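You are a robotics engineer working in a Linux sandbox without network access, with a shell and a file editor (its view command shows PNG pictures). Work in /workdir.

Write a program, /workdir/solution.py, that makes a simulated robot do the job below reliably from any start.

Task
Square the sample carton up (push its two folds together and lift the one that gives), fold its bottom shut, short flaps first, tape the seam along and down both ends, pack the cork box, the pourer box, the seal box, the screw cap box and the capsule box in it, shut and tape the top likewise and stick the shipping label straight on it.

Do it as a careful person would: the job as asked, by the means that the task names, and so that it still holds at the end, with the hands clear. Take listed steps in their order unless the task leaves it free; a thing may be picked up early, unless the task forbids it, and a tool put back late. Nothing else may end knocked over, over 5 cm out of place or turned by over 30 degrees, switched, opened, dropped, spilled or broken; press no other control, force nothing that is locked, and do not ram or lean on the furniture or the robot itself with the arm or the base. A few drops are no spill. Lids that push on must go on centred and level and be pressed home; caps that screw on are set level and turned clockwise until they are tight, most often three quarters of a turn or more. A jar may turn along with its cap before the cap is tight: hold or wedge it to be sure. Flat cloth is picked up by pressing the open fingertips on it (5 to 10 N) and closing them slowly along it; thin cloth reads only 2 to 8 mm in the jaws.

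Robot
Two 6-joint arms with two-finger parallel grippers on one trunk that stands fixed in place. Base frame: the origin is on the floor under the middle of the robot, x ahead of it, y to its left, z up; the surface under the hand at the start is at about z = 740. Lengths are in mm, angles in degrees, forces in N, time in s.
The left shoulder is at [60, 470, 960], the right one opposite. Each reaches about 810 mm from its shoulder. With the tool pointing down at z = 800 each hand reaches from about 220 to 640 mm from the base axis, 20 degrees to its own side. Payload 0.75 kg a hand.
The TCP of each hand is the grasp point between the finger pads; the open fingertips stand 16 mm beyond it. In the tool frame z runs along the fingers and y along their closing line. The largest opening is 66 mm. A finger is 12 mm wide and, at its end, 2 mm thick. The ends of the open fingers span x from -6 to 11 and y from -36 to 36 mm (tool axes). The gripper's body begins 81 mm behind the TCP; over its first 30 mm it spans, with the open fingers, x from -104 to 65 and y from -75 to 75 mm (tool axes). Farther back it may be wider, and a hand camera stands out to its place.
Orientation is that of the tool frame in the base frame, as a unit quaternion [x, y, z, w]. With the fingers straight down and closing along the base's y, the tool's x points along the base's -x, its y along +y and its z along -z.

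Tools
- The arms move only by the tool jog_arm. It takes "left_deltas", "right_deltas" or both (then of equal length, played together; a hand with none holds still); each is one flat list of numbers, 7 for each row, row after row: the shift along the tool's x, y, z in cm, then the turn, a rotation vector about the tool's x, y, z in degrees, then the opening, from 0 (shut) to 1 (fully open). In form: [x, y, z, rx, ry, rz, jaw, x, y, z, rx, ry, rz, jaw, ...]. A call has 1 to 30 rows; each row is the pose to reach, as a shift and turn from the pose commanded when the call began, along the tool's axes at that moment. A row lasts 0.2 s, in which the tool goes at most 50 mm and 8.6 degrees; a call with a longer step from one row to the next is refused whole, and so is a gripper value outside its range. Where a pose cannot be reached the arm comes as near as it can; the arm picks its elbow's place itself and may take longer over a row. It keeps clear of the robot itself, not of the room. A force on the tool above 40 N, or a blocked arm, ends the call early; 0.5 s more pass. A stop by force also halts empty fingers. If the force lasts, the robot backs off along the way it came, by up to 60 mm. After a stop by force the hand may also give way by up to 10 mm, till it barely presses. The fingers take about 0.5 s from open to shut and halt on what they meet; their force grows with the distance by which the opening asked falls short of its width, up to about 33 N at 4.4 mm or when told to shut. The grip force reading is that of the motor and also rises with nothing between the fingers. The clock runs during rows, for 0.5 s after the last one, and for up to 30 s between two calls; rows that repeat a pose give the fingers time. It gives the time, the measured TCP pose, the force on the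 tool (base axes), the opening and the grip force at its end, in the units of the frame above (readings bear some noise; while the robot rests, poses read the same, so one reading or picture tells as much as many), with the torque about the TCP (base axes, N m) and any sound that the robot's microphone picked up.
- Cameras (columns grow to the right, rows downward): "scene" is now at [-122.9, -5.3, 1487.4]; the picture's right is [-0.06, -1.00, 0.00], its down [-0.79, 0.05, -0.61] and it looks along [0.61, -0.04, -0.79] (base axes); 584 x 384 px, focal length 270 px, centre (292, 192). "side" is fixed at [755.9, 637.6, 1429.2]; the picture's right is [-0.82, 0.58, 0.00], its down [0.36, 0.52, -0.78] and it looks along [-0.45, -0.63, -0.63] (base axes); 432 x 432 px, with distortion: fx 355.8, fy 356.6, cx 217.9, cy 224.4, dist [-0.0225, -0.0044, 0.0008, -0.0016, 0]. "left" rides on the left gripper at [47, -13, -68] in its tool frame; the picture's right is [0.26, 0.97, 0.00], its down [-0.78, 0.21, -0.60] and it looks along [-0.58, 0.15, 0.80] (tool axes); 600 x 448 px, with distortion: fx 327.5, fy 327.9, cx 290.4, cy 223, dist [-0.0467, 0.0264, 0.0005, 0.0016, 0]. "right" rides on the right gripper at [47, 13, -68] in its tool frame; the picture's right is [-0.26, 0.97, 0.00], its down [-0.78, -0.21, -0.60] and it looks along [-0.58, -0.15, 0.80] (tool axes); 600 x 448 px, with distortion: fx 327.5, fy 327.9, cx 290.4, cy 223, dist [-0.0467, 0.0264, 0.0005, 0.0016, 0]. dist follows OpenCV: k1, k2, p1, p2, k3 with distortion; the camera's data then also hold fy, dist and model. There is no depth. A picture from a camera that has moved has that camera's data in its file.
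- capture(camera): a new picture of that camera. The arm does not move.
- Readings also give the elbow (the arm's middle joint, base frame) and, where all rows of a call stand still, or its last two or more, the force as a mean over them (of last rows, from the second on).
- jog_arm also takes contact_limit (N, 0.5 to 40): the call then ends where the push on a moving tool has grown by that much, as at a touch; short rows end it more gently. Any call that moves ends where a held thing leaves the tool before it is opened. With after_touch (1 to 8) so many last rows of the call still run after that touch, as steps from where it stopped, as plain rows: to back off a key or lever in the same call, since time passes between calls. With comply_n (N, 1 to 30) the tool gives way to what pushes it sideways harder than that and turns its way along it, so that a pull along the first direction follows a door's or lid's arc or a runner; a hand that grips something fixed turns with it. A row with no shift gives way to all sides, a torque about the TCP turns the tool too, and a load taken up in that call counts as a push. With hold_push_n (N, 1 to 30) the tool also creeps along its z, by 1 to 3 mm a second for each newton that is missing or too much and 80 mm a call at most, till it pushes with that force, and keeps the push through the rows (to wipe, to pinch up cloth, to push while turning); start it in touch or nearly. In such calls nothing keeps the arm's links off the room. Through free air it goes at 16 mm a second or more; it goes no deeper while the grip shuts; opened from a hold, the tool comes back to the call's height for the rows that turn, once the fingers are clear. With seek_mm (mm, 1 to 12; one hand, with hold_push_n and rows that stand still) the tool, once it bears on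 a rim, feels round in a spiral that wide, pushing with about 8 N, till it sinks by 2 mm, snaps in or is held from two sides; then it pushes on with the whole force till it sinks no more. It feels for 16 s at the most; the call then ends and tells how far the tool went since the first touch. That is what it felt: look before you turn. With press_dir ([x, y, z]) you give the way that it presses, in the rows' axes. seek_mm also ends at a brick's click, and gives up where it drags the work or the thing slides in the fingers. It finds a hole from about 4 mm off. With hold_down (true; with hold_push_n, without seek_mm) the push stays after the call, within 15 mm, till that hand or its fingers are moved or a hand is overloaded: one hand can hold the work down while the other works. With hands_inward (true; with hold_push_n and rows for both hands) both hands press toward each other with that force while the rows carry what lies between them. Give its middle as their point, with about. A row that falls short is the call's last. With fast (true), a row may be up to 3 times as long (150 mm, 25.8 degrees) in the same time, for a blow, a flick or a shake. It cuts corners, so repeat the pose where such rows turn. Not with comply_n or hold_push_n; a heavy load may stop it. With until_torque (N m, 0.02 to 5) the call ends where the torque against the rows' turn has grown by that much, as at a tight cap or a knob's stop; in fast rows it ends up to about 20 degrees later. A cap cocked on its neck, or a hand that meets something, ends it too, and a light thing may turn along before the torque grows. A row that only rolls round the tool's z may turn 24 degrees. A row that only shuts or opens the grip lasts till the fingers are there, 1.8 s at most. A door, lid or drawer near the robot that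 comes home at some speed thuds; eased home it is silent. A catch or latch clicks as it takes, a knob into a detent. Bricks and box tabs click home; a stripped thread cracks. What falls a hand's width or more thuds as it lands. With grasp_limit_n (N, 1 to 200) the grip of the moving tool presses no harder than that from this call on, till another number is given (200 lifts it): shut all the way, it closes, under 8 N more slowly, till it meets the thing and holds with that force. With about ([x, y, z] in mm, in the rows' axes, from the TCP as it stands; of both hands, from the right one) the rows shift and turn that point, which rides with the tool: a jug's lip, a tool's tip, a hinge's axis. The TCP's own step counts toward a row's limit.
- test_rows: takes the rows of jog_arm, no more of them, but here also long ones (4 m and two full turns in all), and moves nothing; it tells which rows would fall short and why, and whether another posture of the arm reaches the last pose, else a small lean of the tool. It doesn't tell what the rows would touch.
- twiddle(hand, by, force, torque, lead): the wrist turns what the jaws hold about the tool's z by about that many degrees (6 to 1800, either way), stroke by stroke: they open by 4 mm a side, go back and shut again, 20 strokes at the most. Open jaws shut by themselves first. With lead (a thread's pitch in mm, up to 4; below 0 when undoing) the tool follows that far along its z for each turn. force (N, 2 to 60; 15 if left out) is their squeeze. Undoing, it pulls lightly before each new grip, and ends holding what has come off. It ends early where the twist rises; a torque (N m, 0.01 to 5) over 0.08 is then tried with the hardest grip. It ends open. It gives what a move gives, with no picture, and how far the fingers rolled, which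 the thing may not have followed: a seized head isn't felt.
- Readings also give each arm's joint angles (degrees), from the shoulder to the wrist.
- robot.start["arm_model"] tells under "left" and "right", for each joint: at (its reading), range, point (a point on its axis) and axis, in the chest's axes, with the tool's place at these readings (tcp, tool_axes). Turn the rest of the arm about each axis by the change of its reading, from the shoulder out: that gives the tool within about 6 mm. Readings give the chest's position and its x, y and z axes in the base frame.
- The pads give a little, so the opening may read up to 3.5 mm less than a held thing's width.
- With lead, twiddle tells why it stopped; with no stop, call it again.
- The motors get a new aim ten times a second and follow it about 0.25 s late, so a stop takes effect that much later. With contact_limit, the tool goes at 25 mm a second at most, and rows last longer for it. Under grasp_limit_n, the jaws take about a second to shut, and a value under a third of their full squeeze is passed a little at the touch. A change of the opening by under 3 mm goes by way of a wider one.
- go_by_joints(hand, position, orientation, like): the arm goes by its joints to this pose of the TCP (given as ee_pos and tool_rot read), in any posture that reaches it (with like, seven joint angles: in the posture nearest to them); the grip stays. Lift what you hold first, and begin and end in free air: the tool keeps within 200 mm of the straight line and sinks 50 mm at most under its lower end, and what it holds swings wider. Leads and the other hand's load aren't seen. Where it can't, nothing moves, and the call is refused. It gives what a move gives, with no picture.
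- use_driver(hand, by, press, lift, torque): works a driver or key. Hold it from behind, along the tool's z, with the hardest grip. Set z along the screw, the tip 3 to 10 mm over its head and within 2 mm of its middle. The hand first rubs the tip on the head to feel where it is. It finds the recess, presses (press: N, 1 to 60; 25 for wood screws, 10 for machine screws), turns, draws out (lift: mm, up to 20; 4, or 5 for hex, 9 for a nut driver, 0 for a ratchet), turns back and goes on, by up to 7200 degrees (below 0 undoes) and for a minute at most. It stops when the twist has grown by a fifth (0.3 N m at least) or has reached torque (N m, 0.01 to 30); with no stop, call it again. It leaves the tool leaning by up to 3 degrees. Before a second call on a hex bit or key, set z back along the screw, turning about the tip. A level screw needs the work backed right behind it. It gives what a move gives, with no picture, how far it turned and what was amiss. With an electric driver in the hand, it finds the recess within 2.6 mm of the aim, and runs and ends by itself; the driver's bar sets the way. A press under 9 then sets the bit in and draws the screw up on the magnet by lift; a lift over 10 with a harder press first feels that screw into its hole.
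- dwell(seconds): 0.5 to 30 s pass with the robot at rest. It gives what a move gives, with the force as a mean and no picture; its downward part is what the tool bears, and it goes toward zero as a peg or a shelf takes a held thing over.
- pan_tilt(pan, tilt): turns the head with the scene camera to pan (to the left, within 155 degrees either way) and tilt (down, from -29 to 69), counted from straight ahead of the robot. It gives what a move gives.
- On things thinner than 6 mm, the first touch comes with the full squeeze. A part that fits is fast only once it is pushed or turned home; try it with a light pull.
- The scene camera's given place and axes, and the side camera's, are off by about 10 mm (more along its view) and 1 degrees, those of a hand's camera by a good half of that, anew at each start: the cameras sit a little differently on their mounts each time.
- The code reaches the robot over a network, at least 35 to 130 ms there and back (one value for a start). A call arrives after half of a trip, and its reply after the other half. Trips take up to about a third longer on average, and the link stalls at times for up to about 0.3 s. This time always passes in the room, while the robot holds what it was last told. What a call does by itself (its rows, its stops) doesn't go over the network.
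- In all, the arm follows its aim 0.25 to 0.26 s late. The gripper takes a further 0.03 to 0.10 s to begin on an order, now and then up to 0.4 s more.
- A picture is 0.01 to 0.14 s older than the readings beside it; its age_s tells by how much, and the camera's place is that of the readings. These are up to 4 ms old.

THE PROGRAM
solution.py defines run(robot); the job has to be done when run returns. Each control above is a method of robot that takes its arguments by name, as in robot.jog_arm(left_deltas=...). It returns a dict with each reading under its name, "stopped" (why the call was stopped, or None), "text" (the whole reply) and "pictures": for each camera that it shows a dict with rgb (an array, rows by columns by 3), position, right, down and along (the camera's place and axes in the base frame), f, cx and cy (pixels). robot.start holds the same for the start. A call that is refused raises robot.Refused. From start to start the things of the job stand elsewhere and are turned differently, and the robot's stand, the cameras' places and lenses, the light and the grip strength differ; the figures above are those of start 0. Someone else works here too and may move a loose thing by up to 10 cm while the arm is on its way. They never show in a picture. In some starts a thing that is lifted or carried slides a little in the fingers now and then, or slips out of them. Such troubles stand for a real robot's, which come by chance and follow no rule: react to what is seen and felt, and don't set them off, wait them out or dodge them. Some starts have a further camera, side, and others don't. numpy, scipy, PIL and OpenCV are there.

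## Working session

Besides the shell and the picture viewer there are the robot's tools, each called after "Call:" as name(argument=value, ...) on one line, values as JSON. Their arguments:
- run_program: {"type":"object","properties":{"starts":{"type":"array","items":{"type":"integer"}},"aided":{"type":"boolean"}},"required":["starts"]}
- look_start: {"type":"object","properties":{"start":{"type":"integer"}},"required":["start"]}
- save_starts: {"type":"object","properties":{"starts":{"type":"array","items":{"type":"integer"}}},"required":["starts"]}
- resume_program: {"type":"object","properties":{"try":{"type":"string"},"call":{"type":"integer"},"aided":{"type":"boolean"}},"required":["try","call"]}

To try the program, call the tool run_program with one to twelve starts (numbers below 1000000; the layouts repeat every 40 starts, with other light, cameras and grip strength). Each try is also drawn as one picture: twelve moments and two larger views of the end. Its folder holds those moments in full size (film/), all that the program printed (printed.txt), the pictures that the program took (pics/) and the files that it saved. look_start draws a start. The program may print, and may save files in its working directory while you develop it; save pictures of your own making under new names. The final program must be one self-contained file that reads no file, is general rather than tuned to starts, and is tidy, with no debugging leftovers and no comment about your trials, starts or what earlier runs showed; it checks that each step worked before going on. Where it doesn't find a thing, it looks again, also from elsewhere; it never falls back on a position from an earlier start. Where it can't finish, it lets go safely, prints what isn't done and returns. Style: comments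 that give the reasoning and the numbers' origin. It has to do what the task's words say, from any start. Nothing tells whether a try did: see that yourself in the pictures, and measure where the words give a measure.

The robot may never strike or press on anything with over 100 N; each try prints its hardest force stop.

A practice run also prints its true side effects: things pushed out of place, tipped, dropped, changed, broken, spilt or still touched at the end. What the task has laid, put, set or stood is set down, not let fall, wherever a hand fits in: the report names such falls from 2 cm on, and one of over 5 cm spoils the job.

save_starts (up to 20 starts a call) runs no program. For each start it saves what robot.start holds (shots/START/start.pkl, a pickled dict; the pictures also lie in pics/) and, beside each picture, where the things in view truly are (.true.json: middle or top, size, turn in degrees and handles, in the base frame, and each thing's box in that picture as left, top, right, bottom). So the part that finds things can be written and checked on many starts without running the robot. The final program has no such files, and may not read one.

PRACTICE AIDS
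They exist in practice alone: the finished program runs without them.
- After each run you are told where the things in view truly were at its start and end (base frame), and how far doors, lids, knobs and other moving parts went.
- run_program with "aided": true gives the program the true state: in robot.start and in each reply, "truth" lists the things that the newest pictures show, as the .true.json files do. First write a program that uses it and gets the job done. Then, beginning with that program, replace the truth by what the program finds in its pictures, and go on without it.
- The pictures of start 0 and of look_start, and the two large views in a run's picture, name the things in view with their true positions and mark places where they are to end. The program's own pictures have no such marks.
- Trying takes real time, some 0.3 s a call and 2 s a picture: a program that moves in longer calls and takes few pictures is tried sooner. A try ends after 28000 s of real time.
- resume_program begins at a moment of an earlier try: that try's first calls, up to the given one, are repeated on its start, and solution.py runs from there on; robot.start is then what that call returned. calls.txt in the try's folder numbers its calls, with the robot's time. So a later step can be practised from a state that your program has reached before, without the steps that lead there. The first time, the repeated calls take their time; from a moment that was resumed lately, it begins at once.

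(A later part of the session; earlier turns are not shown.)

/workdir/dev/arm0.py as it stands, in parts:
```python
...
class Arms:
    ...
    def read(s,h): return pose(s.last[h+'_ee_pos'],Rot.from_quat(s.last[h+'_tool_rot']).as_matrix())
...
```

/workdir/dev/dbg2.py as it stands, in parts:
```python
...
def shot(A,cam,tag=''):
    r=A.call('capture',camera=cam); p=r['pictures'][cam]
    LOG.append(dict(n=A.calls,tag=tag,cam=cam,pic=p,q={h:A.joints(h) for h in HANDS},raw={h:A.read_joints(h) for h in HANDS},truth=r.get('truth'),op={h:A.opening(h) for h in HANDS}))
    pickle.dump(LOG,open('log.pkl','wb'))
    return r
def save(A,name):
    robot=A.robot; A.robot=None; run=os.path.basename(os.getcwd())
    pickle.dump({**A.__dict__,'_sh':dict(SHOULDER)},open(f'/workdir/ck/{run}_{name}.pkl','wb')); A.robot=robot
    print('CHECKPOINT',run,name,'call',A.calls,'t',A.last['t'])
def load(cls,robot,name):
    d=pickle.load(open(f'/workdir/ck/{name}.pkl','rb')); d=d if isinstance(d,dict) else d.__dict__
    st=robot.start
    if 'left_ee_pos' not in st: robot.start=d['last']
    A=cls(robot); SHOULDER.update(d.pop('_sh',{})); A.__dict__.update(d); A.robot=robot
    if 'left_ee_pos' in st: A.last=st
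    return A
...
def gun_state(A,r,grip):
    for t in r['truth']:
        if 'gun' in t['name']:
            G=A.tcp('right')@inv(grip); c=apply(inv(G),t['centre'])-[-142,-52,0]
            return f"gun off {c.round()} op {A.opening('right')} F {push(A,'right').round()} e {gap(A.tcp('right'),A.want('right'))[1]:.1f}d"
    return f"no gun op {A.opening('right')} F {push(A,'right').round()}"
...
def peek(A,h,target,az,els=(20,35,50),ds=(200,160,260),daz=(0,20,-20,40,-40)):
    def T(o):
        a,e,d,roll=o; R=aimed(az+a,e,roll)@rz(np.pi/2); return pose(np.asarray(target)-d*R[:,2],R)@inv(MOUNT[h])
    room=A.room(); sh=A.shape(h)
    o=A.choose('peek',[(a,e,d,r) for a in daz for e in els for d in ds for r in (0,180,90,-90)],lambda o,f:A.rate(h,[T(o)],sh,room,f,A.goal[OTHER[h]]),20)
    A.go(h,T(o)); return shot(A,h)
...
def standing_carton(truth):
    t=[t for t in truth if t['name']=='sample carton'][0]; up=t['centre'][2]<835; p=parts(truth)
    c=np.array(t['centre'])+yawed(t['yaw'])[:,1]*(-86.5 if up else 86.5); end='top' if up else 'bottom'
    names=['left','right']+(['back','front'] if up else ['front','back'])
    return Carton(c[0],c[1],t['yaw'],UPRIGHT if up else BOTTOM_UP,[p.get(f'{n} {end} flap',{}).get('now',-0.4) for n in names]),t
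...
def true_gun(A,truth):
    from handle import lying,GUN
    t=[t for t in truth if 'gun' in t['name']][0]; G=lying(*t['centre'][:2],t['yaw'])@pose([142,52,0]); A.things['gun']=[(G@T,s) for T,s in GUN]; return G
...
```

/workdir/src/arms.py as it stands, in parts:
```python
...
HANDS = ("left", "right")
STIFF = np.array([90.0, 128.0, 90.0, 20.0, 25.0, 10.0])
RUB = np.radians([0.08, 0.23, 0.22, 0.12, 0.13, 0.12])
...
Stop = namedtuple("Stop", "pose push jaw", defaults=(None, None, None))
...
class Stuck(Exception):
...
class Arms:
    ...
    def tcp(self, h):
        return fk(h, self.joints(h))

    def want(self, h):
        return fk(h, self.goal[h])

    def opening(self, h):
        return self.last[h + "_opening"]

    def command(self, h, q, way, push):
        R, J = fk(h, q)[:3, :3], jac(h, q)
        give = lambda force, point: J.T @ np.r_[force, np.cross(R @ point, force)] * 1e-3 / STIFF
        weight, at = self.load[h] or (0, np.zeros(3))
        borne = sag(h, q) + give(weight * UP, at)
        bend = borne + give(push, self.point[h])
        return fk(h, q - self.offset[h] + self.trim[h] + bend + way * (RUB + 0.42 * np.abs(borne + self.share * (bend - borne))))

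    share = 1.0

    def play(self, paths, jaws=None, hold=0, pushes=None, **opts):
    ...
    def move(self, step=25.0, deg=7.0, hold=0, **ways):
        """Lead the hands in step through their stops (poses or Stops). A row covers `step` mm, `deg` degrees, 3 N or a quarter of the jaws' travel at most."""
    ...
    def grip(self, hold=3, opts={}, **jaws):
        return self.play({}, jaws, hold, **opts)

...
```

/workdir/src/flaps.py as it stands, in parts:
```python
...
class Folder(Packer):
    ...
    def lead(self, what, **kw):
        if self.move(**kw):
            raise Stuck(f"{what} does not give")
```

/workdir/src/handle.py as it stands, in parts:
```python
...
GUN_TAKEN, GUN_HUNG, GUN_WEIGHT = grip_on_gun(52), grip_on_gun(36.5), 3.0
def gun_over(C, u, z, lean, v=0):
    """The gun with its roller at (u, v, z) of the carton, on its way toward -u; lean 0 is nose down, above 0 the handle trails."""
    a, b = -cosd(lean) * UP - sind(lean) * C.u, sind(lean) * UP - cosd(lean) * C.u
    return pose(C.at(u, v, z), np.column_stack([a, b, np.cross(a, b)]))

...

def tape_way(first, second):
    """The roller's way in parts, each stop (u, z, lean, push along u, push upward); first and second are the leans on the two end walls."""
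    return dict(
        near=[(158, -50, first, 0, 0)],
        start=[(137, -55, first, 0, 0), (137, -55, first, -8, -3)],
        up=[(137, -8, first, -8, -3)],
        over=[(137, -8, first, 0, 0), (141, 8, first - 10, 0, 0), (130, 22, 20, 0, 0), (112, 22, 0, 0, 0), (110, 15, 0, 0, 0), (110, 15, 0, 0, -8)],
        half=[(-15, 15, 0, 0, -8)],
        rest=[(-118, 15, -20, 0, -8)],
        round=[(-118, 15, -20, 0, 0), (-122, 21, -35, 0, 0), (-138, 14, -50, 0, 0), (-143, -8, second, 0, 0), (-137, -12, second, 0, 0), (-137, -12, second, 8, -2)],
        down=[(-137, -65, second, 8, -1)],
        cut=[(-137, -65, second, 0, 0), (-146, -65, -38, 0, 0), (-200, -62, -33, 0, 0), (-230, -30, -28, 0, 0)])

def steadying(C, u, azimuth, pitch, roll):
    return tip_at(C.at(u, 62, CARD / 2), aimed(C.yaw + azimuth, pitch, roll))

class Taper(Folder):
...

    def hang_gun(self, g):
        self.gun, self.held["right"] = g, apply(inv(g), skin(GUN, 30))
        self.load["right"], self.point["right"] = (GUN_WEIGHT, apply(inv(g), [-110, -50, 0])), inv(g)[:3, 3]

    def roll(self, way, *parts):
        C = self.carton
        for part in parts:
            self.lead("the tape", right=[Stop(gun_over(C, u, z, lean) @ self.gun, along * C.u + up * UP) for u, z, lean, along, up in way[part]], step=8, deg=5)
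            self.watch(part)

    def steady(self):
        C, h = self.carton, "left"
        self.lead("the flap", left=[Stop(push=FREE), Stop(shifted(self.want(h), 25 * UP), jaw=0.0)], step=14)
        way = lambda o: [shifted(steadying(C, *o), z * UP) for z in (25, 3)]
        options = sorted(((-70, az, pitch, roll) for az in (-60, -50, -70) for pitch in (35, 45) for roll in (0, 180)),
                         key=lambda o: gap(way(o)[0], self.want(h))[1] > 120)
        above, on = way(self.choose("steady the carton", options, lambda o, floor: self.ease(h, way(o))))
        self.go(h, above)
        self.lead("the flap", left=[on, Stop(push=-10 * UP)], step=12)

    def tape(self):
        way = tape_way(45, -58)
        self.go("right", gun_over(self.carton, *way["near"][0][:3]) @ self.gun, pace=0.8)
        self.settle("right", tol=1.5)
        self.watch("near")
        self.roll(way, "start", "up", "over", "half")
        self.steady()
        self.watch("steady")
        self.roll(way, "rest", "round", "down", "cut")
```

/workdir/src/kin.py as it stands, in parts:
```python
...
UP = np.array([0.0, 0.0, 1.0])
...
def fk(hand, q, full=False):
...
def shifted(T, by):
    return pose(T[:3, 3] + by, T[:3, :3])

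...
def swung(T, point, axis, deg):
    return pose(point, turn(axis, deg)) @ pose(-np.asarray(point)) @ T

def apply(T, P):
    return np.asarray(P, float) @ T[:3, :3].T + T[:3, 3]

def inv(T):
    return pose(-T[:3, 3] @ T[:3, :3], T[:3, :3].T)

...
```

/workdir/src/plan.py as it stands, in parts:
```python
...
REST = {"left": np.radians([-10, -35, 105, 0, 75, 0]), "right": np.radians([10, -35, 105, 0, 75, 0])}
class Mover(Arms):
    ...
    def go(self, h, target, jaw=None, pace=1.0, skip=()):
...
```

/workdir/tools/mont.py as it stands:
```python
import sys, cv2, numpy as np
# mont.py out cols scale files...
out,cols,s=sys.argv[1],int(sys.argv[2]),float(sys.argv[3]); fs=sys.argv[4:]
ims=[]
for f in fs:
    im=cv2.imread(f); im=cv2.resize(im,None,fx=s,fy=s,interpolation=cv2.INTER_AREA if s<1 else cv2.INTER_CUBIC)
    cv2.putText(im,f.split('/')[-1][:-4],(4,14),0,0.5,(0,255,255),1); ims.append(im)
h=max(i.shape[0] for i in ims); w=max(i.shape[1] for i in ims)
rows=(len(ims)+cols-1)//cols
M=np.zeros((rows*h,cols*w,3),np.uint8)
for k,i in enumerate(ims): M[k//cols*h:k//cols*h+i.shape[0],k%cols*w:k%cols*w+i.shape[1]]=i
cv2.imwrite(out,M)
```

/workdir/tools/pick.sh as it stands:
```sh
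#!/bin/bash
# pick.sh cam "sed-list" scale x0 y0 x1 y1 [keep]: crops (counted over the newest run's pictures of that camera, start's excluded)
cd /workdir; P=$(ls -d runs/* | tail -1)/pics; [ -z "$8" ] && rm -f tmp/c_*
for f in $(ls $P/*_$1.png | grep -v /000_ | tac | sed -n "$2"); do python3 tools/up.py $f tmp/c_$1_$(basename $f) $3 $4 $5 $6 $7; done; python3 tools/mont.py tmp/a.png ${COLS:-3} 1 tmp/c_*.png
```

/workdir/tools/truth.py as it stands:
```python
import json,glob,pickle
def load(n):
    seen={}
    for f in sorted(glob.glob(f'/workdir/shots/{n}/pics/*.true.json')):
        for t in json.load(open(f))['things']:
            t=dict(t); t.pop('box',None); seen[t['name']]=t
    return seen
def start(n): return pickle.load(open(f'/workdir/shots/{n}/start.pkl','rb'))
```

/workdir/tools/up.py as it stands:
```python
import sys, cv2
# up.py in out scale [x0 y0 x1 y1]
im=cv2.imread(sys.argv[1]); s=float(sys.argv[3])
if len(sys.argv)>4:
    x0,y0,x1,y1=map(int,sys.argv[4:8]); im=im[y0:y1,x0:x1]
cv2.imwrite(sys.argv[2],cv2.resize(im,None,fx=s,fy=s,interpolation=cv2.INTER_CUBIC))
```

```bash
cd /workdir; python3 - <<'E'
import re
s=open('src/arms.py').read()
s=s.replace("STIFF = np.array([90.0, 128.0, 90.0, 20.0, 25.0, 10.0])","STIFF = np.array([90.0, 135.0, 120.0, 35.0, 55.0, 10.0])")
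s=s.replace("""        bend = borne + give(push, self.point[h])
        return fk(h, q - self.offset[h] + self.trim[h] + bend + way * (RUB + 0.42 * np.abs(borne + self.share * (bend - borne))))

    share = 1.0
""","""        return fk(h, q - self.offset[h] + self.trim[h] + borne + give(push, self.point[h]) + way * (RUB + 0.42 * np.abs(borne)))
""")
open('src/arms.py','w').write(s)
s=open('src/handle.py').read()
a=s.index("def tape_way"); b=s.index("def steadying")
s=s[:a]+'''Stage = namedtuple("Stage", "name free stops")
IN_AIR, ON_WALL, ON_TOP = np.ones(3), np.array([0, 1, 1]), np.array([1, 1, 0])

def tape_way(first, second):
    """The roller's way in stages. Each stop is (u, z, lean, rock, push along u, push upward); first and second are the leans on the two end walls."""
    top = lambda u, lean: Stage("top", ON_TOP, [(u, 14, lean, -3.5, -2.5, -8)])
    return [Stage("near", IN_AIR, [(152, -55, first, 0, 0, 0)]),
            Stage("wall", ON_WALL, [(137, -55, first, 0, 0, 0), (136, -55, first, -4.5, -8, 0), (136, -40, first, -5, -8, 2)]),
            Stage("wall", ON_WALL, [(136, -12, first, -5, -8, 2)]),
            Stage("over", IN_AIR, [(136, 2, first, -4.5, -6, 2), (132, 16, first - 8, -3, -3, 2), (122, 24, 24, -3, -2.5, 1), (108, 24, 8, -3, -2.5, 0)]),
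            Stage("top", ON_TOP, [(107, 14, 4, -3, -2.5, 0), (100, 14, 0, -3.5, -2.5, -8), (80, 14, 0, -3.5, -2.5, -8)]),
            top(40, 0), top(-15, 0), top(-65, -10), top(-112, -20),
            Stage("round", IN_AIR, [(-116, 14, -20, -3, -2.5, 0), (-122, 22, -35, -2, -2, 0), (-140, 14, -50, -2, -1.5, -1), (-146, -10, second, -2, 0, -2)]),
            Stage("wall", ON_WALL, [(-136, -12, second, -1, 0, -2), (-136, -16, second, 1, 8, -2), (-136, -35, second, 1, 8, -2)]),
            Stage("wall", ON_WALL, [(-136, -62, second, 1, 8, -2)]),
            Stage("cut", IN_AIR, [(-137, -62, second, 0, 0, 0), (-146, -62, -38, 0, 0, 0), (-200, -60, -33, 0, 0, 0), (-230, -30, -28, 0, 0, 0)])]

'''+s[b:]
a=s.index("    def roll(self"); b=s.index("    def steady(self")
s=s[:a]+'''    def roll(self, stage):
        C = self.carton
        holds = [swung(self.gun, self.gun[:3, 3], UP, -rock) for *_, rock, _, _ in stage.stops]
        stops = [Stop(shifted(gun_over(C, u, z, lean), C.T[:3, :3] @ self.bias) @ g, along * C.u + up * UP) for (u, z, lean, _, along, up), g in zip(stage.stops, holds)]
        self.lead("the tape", right=stops, step=8, deg=5)
        u, z = stage.stops[-1][:2]
        lag = ([u, 0, z] - apply(inv(C.T), (self.tcp("right") @ inv(holds[-1]))[:3, 3]))
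        self.hold = holds[-1]
        self.watch(f"{stage.name} {u} {z} lag {lag.round()} bias {self.bias.round()}")
        lag = lag * stage.free
        if np.linalg.norm(lag) > 28:
            raise Stuck("the tape gun's roller is caught")
        self.bias = self.bias + 0.8 * lag

'''+s[b:]
a=s.index("    def tape(self")
s=s[:a]+'''    def tape(self):
        way = tape_way(45, -58)
        self.go("right", gun_over(self.carton, 165, -45, 45) @ self.gun, pace=0.8)
        self.bias = np.zeros(3)
        for i, stage in enumerate(way):
            if i == 7:
                self.steady()
            self.roll(stage)
'''
open('src/handle.py','w').write(s)
E
cat > solution.py <<'E'
import sys; sys.path[:0]=['/workdir/dev']
from dbg2 import *
from handle import *
class T(Taper):
    def watch(A,tag):
        r=shot(A,'side' ); C=A.carton; t=[t for t in r['truth'] if t['name']=='sample carton']
        c=standing_carton(r['truth'])[0] if t else C
        print(A.calls,tag,gun_state(A,r,A.hold)[:23],A.opening('right'),round(c.x),round(c.y),c.yaw)
def run(robot):
    A=load(T,robot,'056_start8_gun'); A.calls=606
    try: A.tape()
    except Stuck as e: print(e)
    shot(A,'scene'); save(A,'end')
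E
```

```text
(no output)
```

Call:
resume_program(try="056_start8", call=606, aided=true)

```text
start 8: the program ran to its end; ended at 944 s after 33 calls; force stops 0; side effects: sample carton front top is still touched; carton gun is still touched; picture: runs/059_start8/film.png
truly, at the start (base frame, mm): sample carton middle [445.0, -165.0, 742.0], turned -90.0 degrees; cork box middle [326.0, 32.0, 759.0], turned -162.0 degrees; sample carton inside top [400.0, -165.0, 828.0], turned -90.0 degrees; pourer box middle [420.0, 50.0, 760.0], turned -93.0 degrees; seal box middle [342.0, 160.0, 757.0], turned -141.0 degrees; screw cap box middle [372.0, 253.0, 758.0], turned -11.0 degrees; capsule box middle [498.0, 204.0, 760.0], turned -21.0 degrees; shipping label middle [605.0, 60.0, 815.0], turned -90.0 degrees; sample carton left bottom flap middle [355.0, -130.0, 749.0], turned to 0.0 degrees (shut 90.0, open 0.0); sample carton front bottom flap middle [351.0, -165.0, 742.0], turned to 0.0 degrees (shut 90.0, open 0.0); sample carton left wall middle [445.0, -130.0, 749.0], turned to 2.0 degrees (shut 90.0, open 0.0); sample carton left top flap middle [535.0, -130.0, 749.0], turned to 0.0 degrees (shut 90.0, open 0.0); sample carton back bottom flap middle [351.0, -335.0, 752.0], turned to 0.0 degrees (shut 90.0, open 0.0); sample carton front top flap middle [539.0, -165.0, 742.0], turned to 0.0 degrees (shut 90.0, open 0.0); sample carton back wall middle [445.0, -335.0, 752.0], turned to 178.0 degrees (shut 90.0, open 0.0); sample carton right bottom flap middle [355.0, -370.0, 745.0], turned to -0.0 degrees (shut 90.0, open 0.0)
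truly, at the end (base frame, mm): sample carton middle [443.0, -96.0, 792.0], turned -42.0 degrees; pourer box middle [423.0, -198.0, 805.0], turned -42.0 degrees; shipping label middle [605.0, 60.0, 815.0], turned -90.0 degrees; sample carton left top flap middle [327.0, -108.0, 839.0], turned to 90.0 degrees (shut 90.0, open 0.0); red tape gun middle [203.0, 12.0, 957.0], turned -41.0 degrees; sample carton front top flap middle [414.0, -128.0, 843.0], turned to 90.3 degrees (shut 90.0, open 0.0); sample carton left wall middle [294.0, -80.0, 792.0], turned to 89.6 degrees (shut 90.0, open 0.0); sample carton back top flap middle [356.0, -194.0, 843.0], turned to 90.2 degrees (shut 90.0, open 0.0); sample carton right top flap middle [443.0, -214.0, 839.0], turned to 90.0 degrees (shut 90.0, open 0.0); sample carton back wall middle [327.0, -226.0, 792.0], turned to 90.4 degrees (shut 90.0, open 0.0); sample carton right wall middle [475.0, -243.0, 792.0], turned to 89.6 degrees (shut 90.0, open 0.0); label feeder middle [631.0, 60.0, 777.0], turned -90.0 degrees
truly, parts that move: sample carton left bottom flap turns from 90 (shut) to 0 (open) degrees: 0 at the start, 0 to 0 on the way, 0 at the end; sample carton front bottom flap turns from 90 (shut) to 0 (open) degrees: 0 at the start, 0 to 0 on the way, 0 at the end; sample carton left wall turns from 90 (shut) to 0 (open) degrees: 2 at the start, 2 to 89.6 on the way, 89.6 at the end; sample carton left top flap turns from 90 (shut) to 0 (open) degrees: 0 at the start, 0 to 90 on the way, 90 at the end; sample carton back bottom flap turns from 90 (shut) to 0 (open) degrees: 0 at the start, 0 to 0 on the way, 0 at the end; sample carton front top flap turns from 90 (shut) to 0 (open) degrees: 0 at the start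, 0 to 90.3 on the way, 90.3 at the end; sample carton back wall turns from 90 (shut) to 0 (open) degrees: 178 at the start, 90.4 to 178 on the way, 90.4 at the end; sample carton right bottom flap turns from 90 (shut) to 0 (open) degrees: -0 at the start, -0 to -0 on the way, -0 at the end
610 near 152 -55 lag [ 1.  0. -0.] bias [0. 0. 0.] gun off [0. 1. 2.] op 2 21.7 385 -161 -42.0
call 611 None ['heard: rip, snap, rip, snap, rip']
612 wall 136 -40 lag [  4.   1. -12.] bias [ 1.  0. -0.] gun off [0. 1. 2.] op 2 23.2 385 -160 -42.0
call 613 None ['heard: rip']
614 wall 136 -12 lag [ 4.  0. -4.] bias [  1.   1. -10.] gun off [0. 0. 2.] op 2 23.2 385 -160 -42.0
616 over 108 24 lag [17. -3.  9.] bias [  1.   1. -13.] gun off [3. 2. 1.] op 2 21.7 385 -160 -42.0
call 617 None ['heard: rip']
618 top 80 14 lag [-4.  3.  3.] bias [14. -2. -5.] gun off [3. 5. 1.] op 2 22.0 385 -160 -42.0
call 619 None ['heard: rip']
620 top 40 14 lag [-2.  2.  3.] bias [11.  1. -5.] gun off [3. 5. 2.] op 2 22.0 385 -160 -42.0
call 621 None ['heard: rip, rip']
622 top -15 14 lag [ 0. -1.  3.] bias [10.  3. -5.] gun off [4. 6. 1.] op 2 22.0 385 -160 -42.0
  plan steady the carton (-70, -60, 35, 180) 23.9
call 627 None ['heard: rip, rip']
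628 top -65 14 lag [-1. -6.  0.] bias [10.  2. -5.] gun off [ 3.  6. -0.] o 22.0 385 -160 -42.0
630 top -112 14 lag [-12.  -4.   2.] bias [10. -3. -5.] gun off [ 0.  0. -1.] o 22.9 385 -160 -42.0
call 631 None ['heard: rip']
632 round -146 -10 lag [1. 5. 8.] bias [ 0. -6. -5.] gun off [3. 3. 0.] op 2 21.7 385 -160 -42.0
call 633 None ['heard: rip']
634 wall -136 -35 lag [-8.  6. -1.] bias [ 1. -2.  1.] gun off [4. 5. 0.] op 2 23.2 385 -160 -42.0
call 635 None ['heard: snap, rip']
636 wall -136 -62 lag [-8.  3. -0.] bias [1. 3. 0.] gun off [4. 4. 0.] op 2 23.2 385 -160 -42.0
call 637 None ['heard: snap']
638 cut -230 -30 lag [-1. -7. -1.] bias [ 1.  5. -0.] gun off [5. 5. 0.] op 2 22.9 385 -160 -42.0
CHECKPOINT 059_start8 end call 639 t 943.6
```

```bash
cd /workdir; ls runs/059_start8/pics/*.png | tail -14 | tr '\n' ' '; COLS=4 tools/pick.sh side '1p;2p;3p;4p;5p;8p;9p;10p' 2 0 60 330 380
```

```text
runs/059_start8/pics/709_side.png runs/059_start8/pics/711_side.png runs/059_start8/pics/713_side.png runs/059_start8/pics/715_side.png runs/059_start8/pics/717_side.png runs/059_start8/pics/719_side.png runs/059_start8/pics/721_side.png runs/059_start8/pics/728_side.png runs/059_start8/pics/730_side.png runs/059_start8/pics/732_side.png runs/059_start8/pics/734_side.png runs/059_start8/pics/736_side.png runs/059_start8/pics/738_side.png runs/059_start8/pics/739_scene.png 
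```

View /workdir/tmp/a.png

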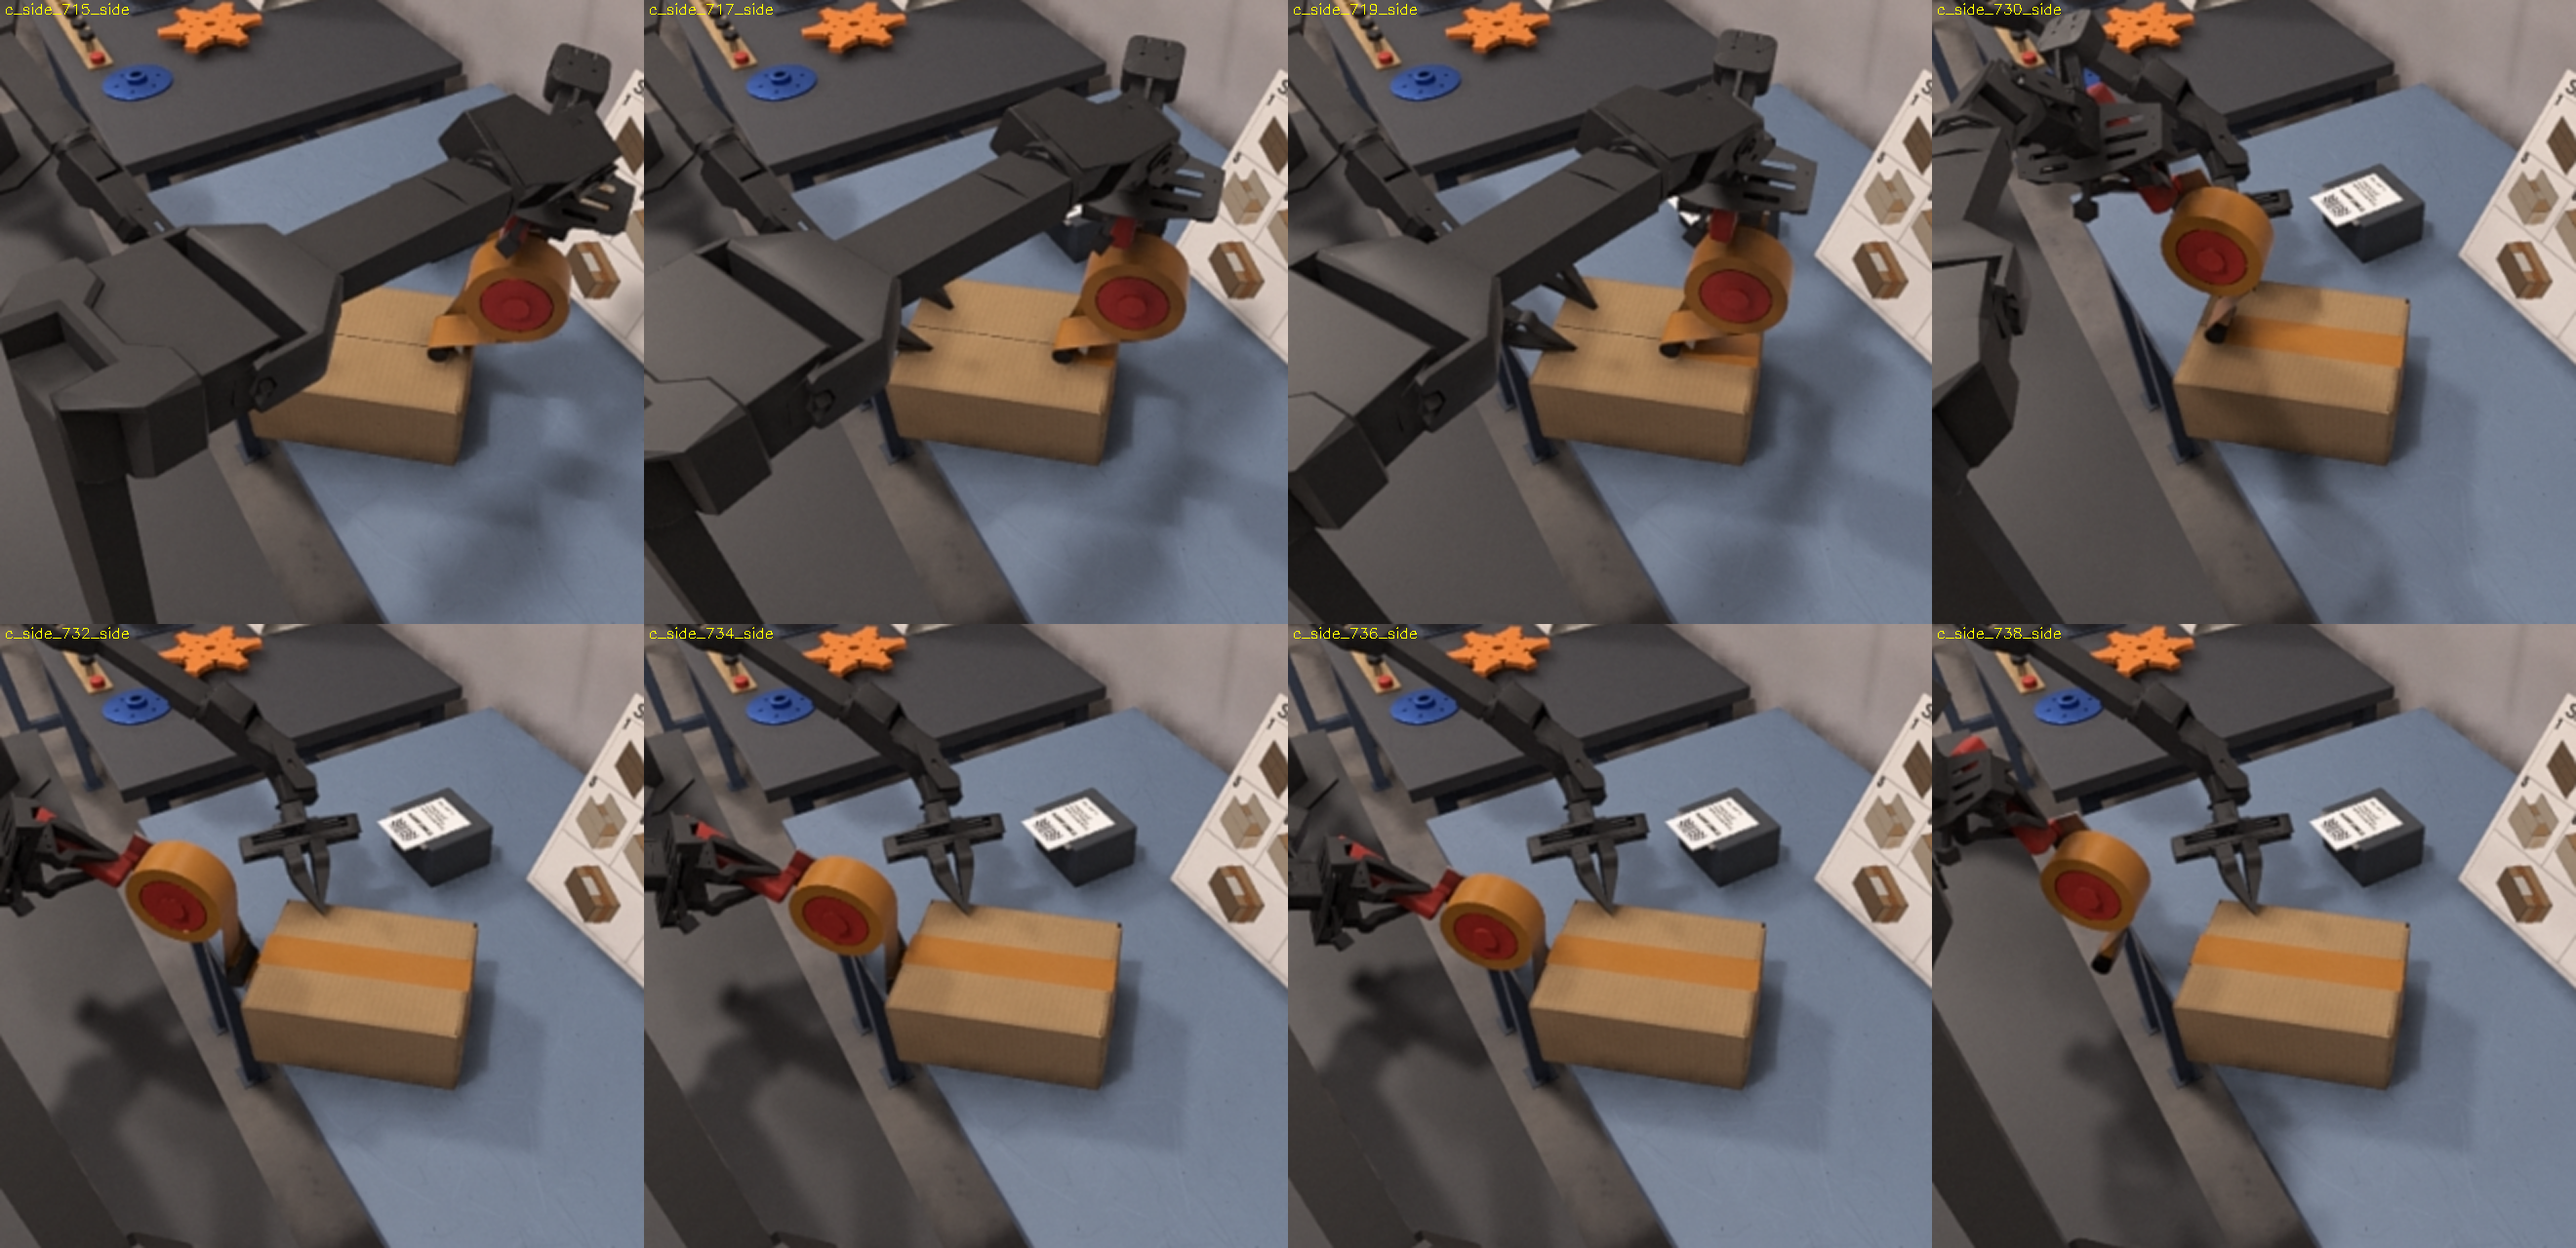

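```bash
cd /workdir
python3 - <<'E'
s=open('src/handle.py').read()
s=s.replace('''    def hang_gun(self, g):''','''    def put_gun_back(self, G):
        h, T = "right", G @ GUN_TAKEN
        self.go(h, shifted(T, 100 * UP), pace=0.8)
        self.lead("the table", right=shifted(T, 45 * UP), step=14)
        self.load[h] = (GUN_WEIGHT / 2, self.load[h][1])
        self.lead("the table", right=shifted(T, UP), step=8, hold=1)
        self.held[h], self.load[h], self.point[h] = np.zeros((0, 3)), None, np.array([0, 0, 16.0])
        self.grip(right=0.7)
        self.lead("the gun", right=shifted(T, 60 * UP), step=15)
        self.things["gun"] = [(G @ B, size) for B, size in GUN]

    def hang_gun(self, g):''')
open('src/handle.py','w').write(s)
E
grep -n "true_gun\|gun" runs/056_start8/solution.py | head; python3 - <<'E'
import json
for t in json.load(open('/workdir/shots/8/pics/000_scene.true.json')) if 0 else []: print(t)
E
ls shots/8 shots/8/pics; cat > solution.py <<'E'
import sys; sys.path[:0]=['/workdir/dev']
from dbg2 import *
from handle import *
def run(robot):
    A=load(Taper,robot,'059_start8_end'); A.calls=639; C=A.carton
    G=[t for t in pickle.load(open('/workdir/runs/056_start8/log.pkl','rb'))[0]['truth'] if 'gun' in t['name']]; print(G)
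    G=true_gun(A,G); del A.things['gun']
    A.move(left=[Stop(push=FREE),shifted(A.want('left'),60*UP)]); A.go('left',REST['left'])
    A.put_gun_back(G); r=shot(A,'scene'); print([t for t in r['truth'] if 'gun' in t['name']])
    save(A,'end')
    peek(A,'right',C.at(124,0,-40),C.yaw+180,daz=(0,20,-20,40,-40,60,-60),els=(30,45,60))
    A.go('right',REST['right'])
    peek(A,'left',C.at(-124,0,-40),C.yaw)
E
```

```text
6:    C,r=stand(A,'start'); A.place(C.folded(90,90,90,90)); G=true_gun(A,r['truth'])
7:    A.take_gun(G); shot(A,'right'); save(A,'gun')
shots/8:
pics
start.pkl

shots/8/pics:
000_left.json
000_left.png
000_left.true.json
000_right.json
000_right.png
000_right.true.json
000_scene.json
000_scene.png
000_scene.true.json
000_side.json
000_side.png
000_side.true.json
```

Call:
resume_program(try="059_start8", call=639, aided=true)

```text
start 8: the program ran to its end; ended at 987 s after 15 calls; force stops 0; side effects: none; picture: runs/060_start8/film.png
truly, at the start (base frame, mm): sample carton middle [445.0, -165.0, 742.0], turned -90.0 degrees; cork box middle [326.0, 32.0, 759.0], turned -162.0 degrees; sample carton inside top [400.0, -165.0, 828.0], turned -90.0 degrees; pourer box middle [420.0, 50.0, 760.0], turned -93.0 degrees; seal box middle [342.0, 160.0, 757.0], turned -141.0 degrees; screw cap box middle [372.0, 253.0, 758.0], turned -11.0 degrees; capsule box middle [498.0, 204.0, 760.0], turned -21.0 degrees; shipping label middle [605.0, 60.0, 815.0], turned -90.0 degrees; sample carton left bottom flap middle [355.0, -130.0, 749.0], turned to 0.0 degrees (shut 90.0, open 0.0); sample carton front bottom flap middle [351.0, -165.0, 742.0], turned to 0.0 degrees (shut 90.0, open 0.0); sample carton left wall middle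 [445.0, -130.0, 749.0], turned to 2.0 degrees (shut 90.0, open 0.0); sample carton left top flap middle [535.0, -130.0, 749.0], turned to 0.0 degrees (shut 90.0, open 0.0); sample carton back bottom flap middle [351.0, -335.0, 752.0], turned to 0.0 degrees (shut 90.0, open 0.0); sample carton front top flap middle [539.0, -165.0, 742.0], turned to 0.0 degrees (shut 90.0, open 0.0); sample carton back wall middle [445.0, -335.0, 752.0], turned to 178.0 degrees (shut 90.0, open 0.0); sample carton right bottom flap middle [355.0, -370.0, 745.0], turned to -0.0 degrees (shut 90.0, open 0.0)
truly, at the end (base frame, mm): sample carton middle [443.0, -96.0, 792.0], turned -42.0 degrees; shipping label middle [605.0, 60.0, 815.0], turned -90.0 degrees; sample carton left wall middle [294.0, -80.0, 792.0], turned to 89.6 degrees (shut 90.0, open 0.0); sample carton left top flap middle [327.0, -108.0, 839.0], turned to 90.0 degrees (shut 90.0, open 0.0); sample carton left bottom flap middle [327.0, -108.0, 745.0], turned to 89.7 degrees (shut 90.0, open 0.0); sample carton front top flap middle [414.0, -128.0, 843.0], turned to 90.3 degrees (shut 90.0, open 0.0); sample carton back top flap middle [356.0, -194.0, 843.0], turned to 90.2 degrees (shut 90.0, open 0.0); sample carton back wall middle [327.0, -226.0, 792.0], turned to 90.4 degrees (shut 90.0, open 0.0); sample carton front bottom flap middle [414.0, -128.0, 742.0], turned to 90.0 degrees (shut 90.0, open 0.0); sample carton back bottom flap middle [356.0, -194.0, 742.0], turned to 90.0 degrees (shut 90.0, open 0.0); sample carton right top flap middle [443.0, -214.0, 839.0], turned to 90.0 degrees (shut 90.0, open 0.0); sample carton right wall middle [475.0, -243.0, 792.0], turned to 89.6 degrees (shut 90.0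, open 0.0); label feeder middle [631.0, 60.0, 777.0], turned -90.0 degrees
truly, parts that move: sample carton left bottom flap turns from 90 (shut) to 0 (open) degrees: 0 at the start, 0 to 89.7 on the way, 89.7 at the end; sample carton front bottom flap turns from 90 (shut) to 0 (open) degrees: 0 at the start, 0 to 90 on the way, 90 at the end; sample carton left wall turns from 90 (shut) to 0 (open) degrees: 2 at the start, 2 to 89.6 on the way, 89.6 at the end; sample carton left top flap turns from 90 (shut) to 0 (open) degrees: 0 at the start, 0 to 90 on the way, 90 at the end; sample carton back bottom flap turns from 90 (shut) to 0 (open) degrees: 0 at the start, 0 to 90 on the way, 90 at the end; sample carton front top flap turns from 90 (shut) to 0 (open) degrees: 0 at the start, 0 to 90.3 on the way, 90.3 at the end; sample carton back wall turns from 90 (shut) to 0 (open) degrees: 178 at the start, 90.4 to 178 on the way, 90.4 at the end; sample carton right bottom flap turns from 90 (shut) to 0 (open) degrees: -0 at the start, -0 to 89.7 on the way, 89.7 at the end
[{'name': 'red tape gun', 'centre': [480.0, -609.0, 769.0], 'size': [307.0, 125.0, 58.0], 'yaw': 14.0, 'tilt': 0, 'foot_top_z': [740.0, 798.0], 'handles': [[394.0, -649.0, 769.0]]}]
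[{'name': 'red tape gun', 'centre': [483.0, -611.0, 769.0], 'size': [307.0, 125.0, 58.0], 'yaw': 14.0, 'tilt': 0, 'foot_top_z': [740.0, 798.0], 'handles': [[397.0, -650.0, 769.0]]}]
CHECKPOINT 060_start8 end call 648 t 970.3
  plan peek (0, 30, 200, -90) 20.2
  plan peek (0, 20, 200, 0) 20.8
```

```bash
cd /workdir; ls runs/060_start8/pics/; python3 tools/mont.py tmp/a.png 2 1.5 $(ls runs/060_start8/pics/*right.png | tail -1) $(ls runs/060_start8/pics/*left.png | tail -1)
```

```text
740_scene.json
740_scene.png
749_scene.json
749_scene.png
751_right.json
751_right.png
755_left.json
755_left.png
```

View /workdir/tmp/a.png

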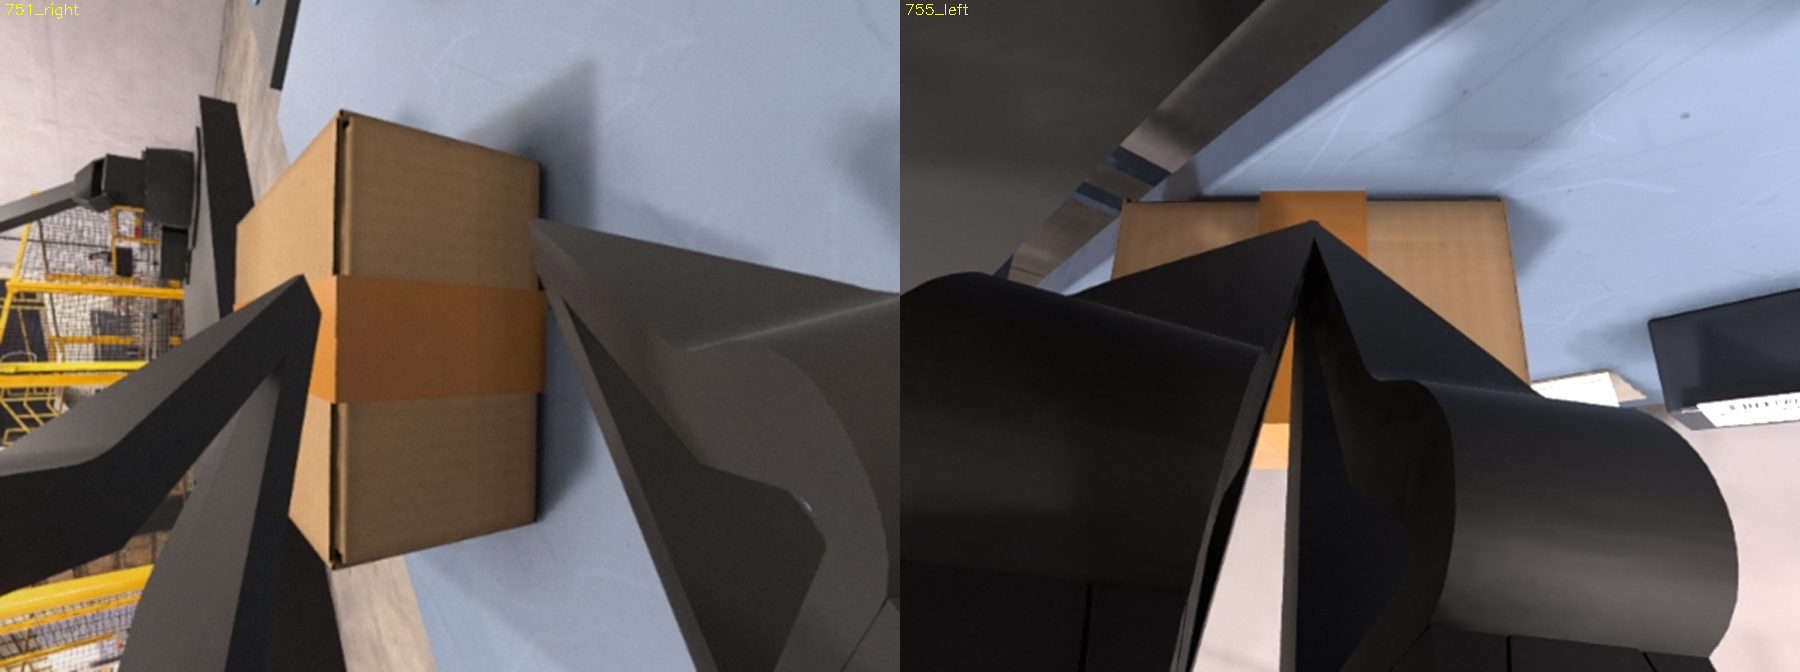

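```bash
cd /workdir
cat > solution.py <<'E'
import sys; sys.path[:0]=['/workdir/dev']
from dbg2 import *
from handle import *
def run(robot):
    A=load(Taper,robot,'060_start8_end'); A.calls=648; C=A.carton
    A.go('right',REST['right']); A.grip(left=1.0)
    L=np.array([555,60,815.])
    peek(A,'left',L,0,els=(35,50),ds=(150,200),daz=(0,-20,-40))
    peek(A,'left',L,-70,els=(5,10,15),ds=(150,200),daz=(0,20,-20))
    peek(A,'left',L,-20,els=(-15,-8,0),ds=(130,170),daz=(0,-20,20))
E
python3 - <<'E'
import sys; sys.path[:0]=['/workdir/tools']
from truth import *
for n in range(0,40):
    t=load(n); t=t if isinstance(t,dict) else {x['name']:x for x in t}
    print(n,[ (t[k]['centre'][:2],t[k]['yaw']) for k in ('shipping label','leaflet') if k in t],end=' | ')
E
```

```text
0 [([536.0, 148.0], -63.0), ([709.0, -293.0], -88.0)] | 1 [([590.0, 129.0], -84.0)] | 2 [([655.0, 110.0], -90.0)] | 3 [([590.0, 54.0], -92.0)] | 4 [([631.0, 201.0], -98.0)] | 5 [([542.0, 199.0], -74.0)] | 6 [([589.0, 26.0], -63.0)] | 7 [([639.0, 82.0], -91.0)] | 8 [([605.0, 60.0], -90.0)] | 9 [([582.0, 89.0], -84.0)] | 10 [([603.0, 74.0], -54.0)] | 11 [([617.0, 160.0], -98.0)] | 12 [([555.0, 110.0], -90.0)] | 13 [([618.0, 39.0], -82.0)] | 14 [([592.0, 99.0], -103.0)] | 15 [([555.0, 10.0], -90.0)] | 16 [([597.0, 56.0], -92.0)] | 17 [([590.0, 178.0], -102.0)] | 18 [([551.0, -18.0], -100.0), ([683.0, -332.0], -99.0)] | 19 [([617.0, 121.0], -108.0)] | 20 [([555.0, 210.0], -90.0)] | 21 [([628.0, 136.0], -103.0)] | 22 [([660.0, 101.0], -93.0)] | 23 [([564.0, 85.0], -102.0)] | 24 [([552.0, 169.0], -123.0)] | 25 [([555.0, 60.0], -90.0)] | 26 [([572.0, 122.0], -80.0)] | 27 [([607.0, 177.0], -91.0)] | 28 [([573.0, -3.0], -72.0)] | 29 [([605.0, 160.0], -90.0)] | 30 [([505.0, 60.0], -90.0)] | 31 [([611.0, 138.0],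 -96.0)] | 32 [([625.0, 62.0], -85.0)] | 33 [([655.0, 110.0], -90.0)] | 34 [([648.0, 143.0], -79.0)] | 35 [([566.0, 75.0], -80.0)] | 36 [([633.0, 133.0], -64.0)] | 37 [([586.0, 258.0], -89.0)] | 38 [([605.0, 60.0], -90.0)] | 39 [([627.0, 93.0], -128.0)] | 
```

Call:
resume_program(try="060_start8", call=648, aided=true)

```text
start 8: the program ran to its end; ended at 997 s after 9 calls; force stops 0; side effects: none; picture: runs/061_start8/film.png
truly, at the start (base frame, mm): sample carton middle [445.0, -165.0, 742.0], turned -90.0 degrees; cork box middle [326.0, 32.0, 759.0], turned -162.0 degrees; sample carton inside top [400.0, -165.0, 828.0], turned -90.0 degrees; pourer box middle [420.0, 50.0, 760.0], turned -93.0 degrees; seal box middle [342.0, 160.0, 757.0], turned -141.0 degrees; screw cap box middle [372.0, 253.0, 758.0], turned -11.0 degrees; capsule box middle [498.0, 204.0, 760.0], turned -21.0 degrees; shipping label middle [605.0, 60.0, 815.0], turned -90.0 degrees; sample carton left bottom flap middle [355.0, -130.0, 749.0], turned to 0.0 degrees (shut 90.0, open 0.0); sample carton front bottom flap middle [351.0, -165.0, 742.0], turned to 0.0 degrees (shut 90.0, open 0.0); sample carton left wall middle [445.0, -130.0, 749.0], turned to 2.0 degrees (shut 90.0, open 0.0); sample carton left top flap middle [535.0, -130.0, 749.0], turned to 0.0 degrees (shut 90.0, open 0.0); sample carton back bottom flap middle [351.0, -335.0, 752.0], turned to 0.0 degrees (shut 90.0, open 0.0); sample carton front top flap middle [539.0, -165.0, 742.0], turned to 0.0 degrees (shut 90.0, open 0.0); sample carton back wall middle [445.0, -335.0, 752.0], turned to 178.0 degrees (shut 90.0, open 0.0); sample carton right bottom flap middle [355.0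, -370.0, 745.0], turned to -0.0 degrees (shut 90.0, open 0.0)
truly, at the end (base frame, mm): shipping label middle [605.0, 60.0, 815.0], turned -90.0 degrees; label feeder middle [631.0, 60.0, 777.0], turned -90.0 degrees; sample carton front top flap middle [414.0, -128.0, 843.0], turned to 90.3 degrees (shut 90.0, open 0.0); sample carton left top flap middle [327.0, -108.0, 839.0], turned to 90.0 degrees (shut 90.0, open 0.0); sample carton left wall middle [294.0, -80.0, 792.0], turned to 89.6 degrees (shut 90.0, open 0.0); sample carton right top flap middle [443.0, -214.0, 839.0], turned to 90.0 degrees (shut 90.0, open 0.0); sample carton back top flap middle [356.0, -194.0, 843.0], turned to 90.2 degrees (shut 90.0, open 0.0); sample carton right wall middle [475.0, -243.0, 792.0], turned to 89.6 degrees (shut 90.0, open 0.0); sample carton back wall middle [327.0, -226.0, 792.0], turned to 90.4 degrees (shut 90.0, open 0.0)
truly, parts that move: sample carton left bottom flap turns from 90 (shut) to 0 (open) degrees: 0 at the start, 0 to 0 on the way, 0 at the end; sample carton front bottom flap turns from 90 (shut) to 0 (open) degrees: 0 at the start, 0 to 90 on the way, 90 at the end; sample carton left wall turns from 90 (shut) to 0 (open) degrees: 2 at the start, 2 to 89.6 on the way, 89.6 at the end; sample carton left top flap turns from 90 (shut) to 0 (open) degrees: 0 at the start, 0 to 90 on the way, 90 at the end; sample carton back bottom flap turns from 90 (shut) to 0 (open) degrees: 0 at the start, 0 to 0 on the way, 0 at the end; sample carton front top flap turns from 90 (shut) to 0 (open) degrees: 0 at the start, 0 to 90.3 on the way, 90.3 at the end; sample carton back wall turns from 90 (shut) to 0 (open) degrees: 178 at the start, 90.4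 to 178 on the way, 90.4 at the end; sample carton right bottom flap turns from 90 (shut) to 0 (open) degrees: -0 at the start, -0 to -0 on the way, -0 at the end
  plan peek (0, 35, 200, 0) 22.8
  plan peek (0, 5, 150, 0) 27.7
  plan peek (0, -8, 130, 0) 25.1
```

```bash
cd /workdir; python3 tools/mont.py tmp/a.png 3 1.3 $(ls runs/061_start8/pics/*left.png | tail -3)
```

```text
(no output)
```

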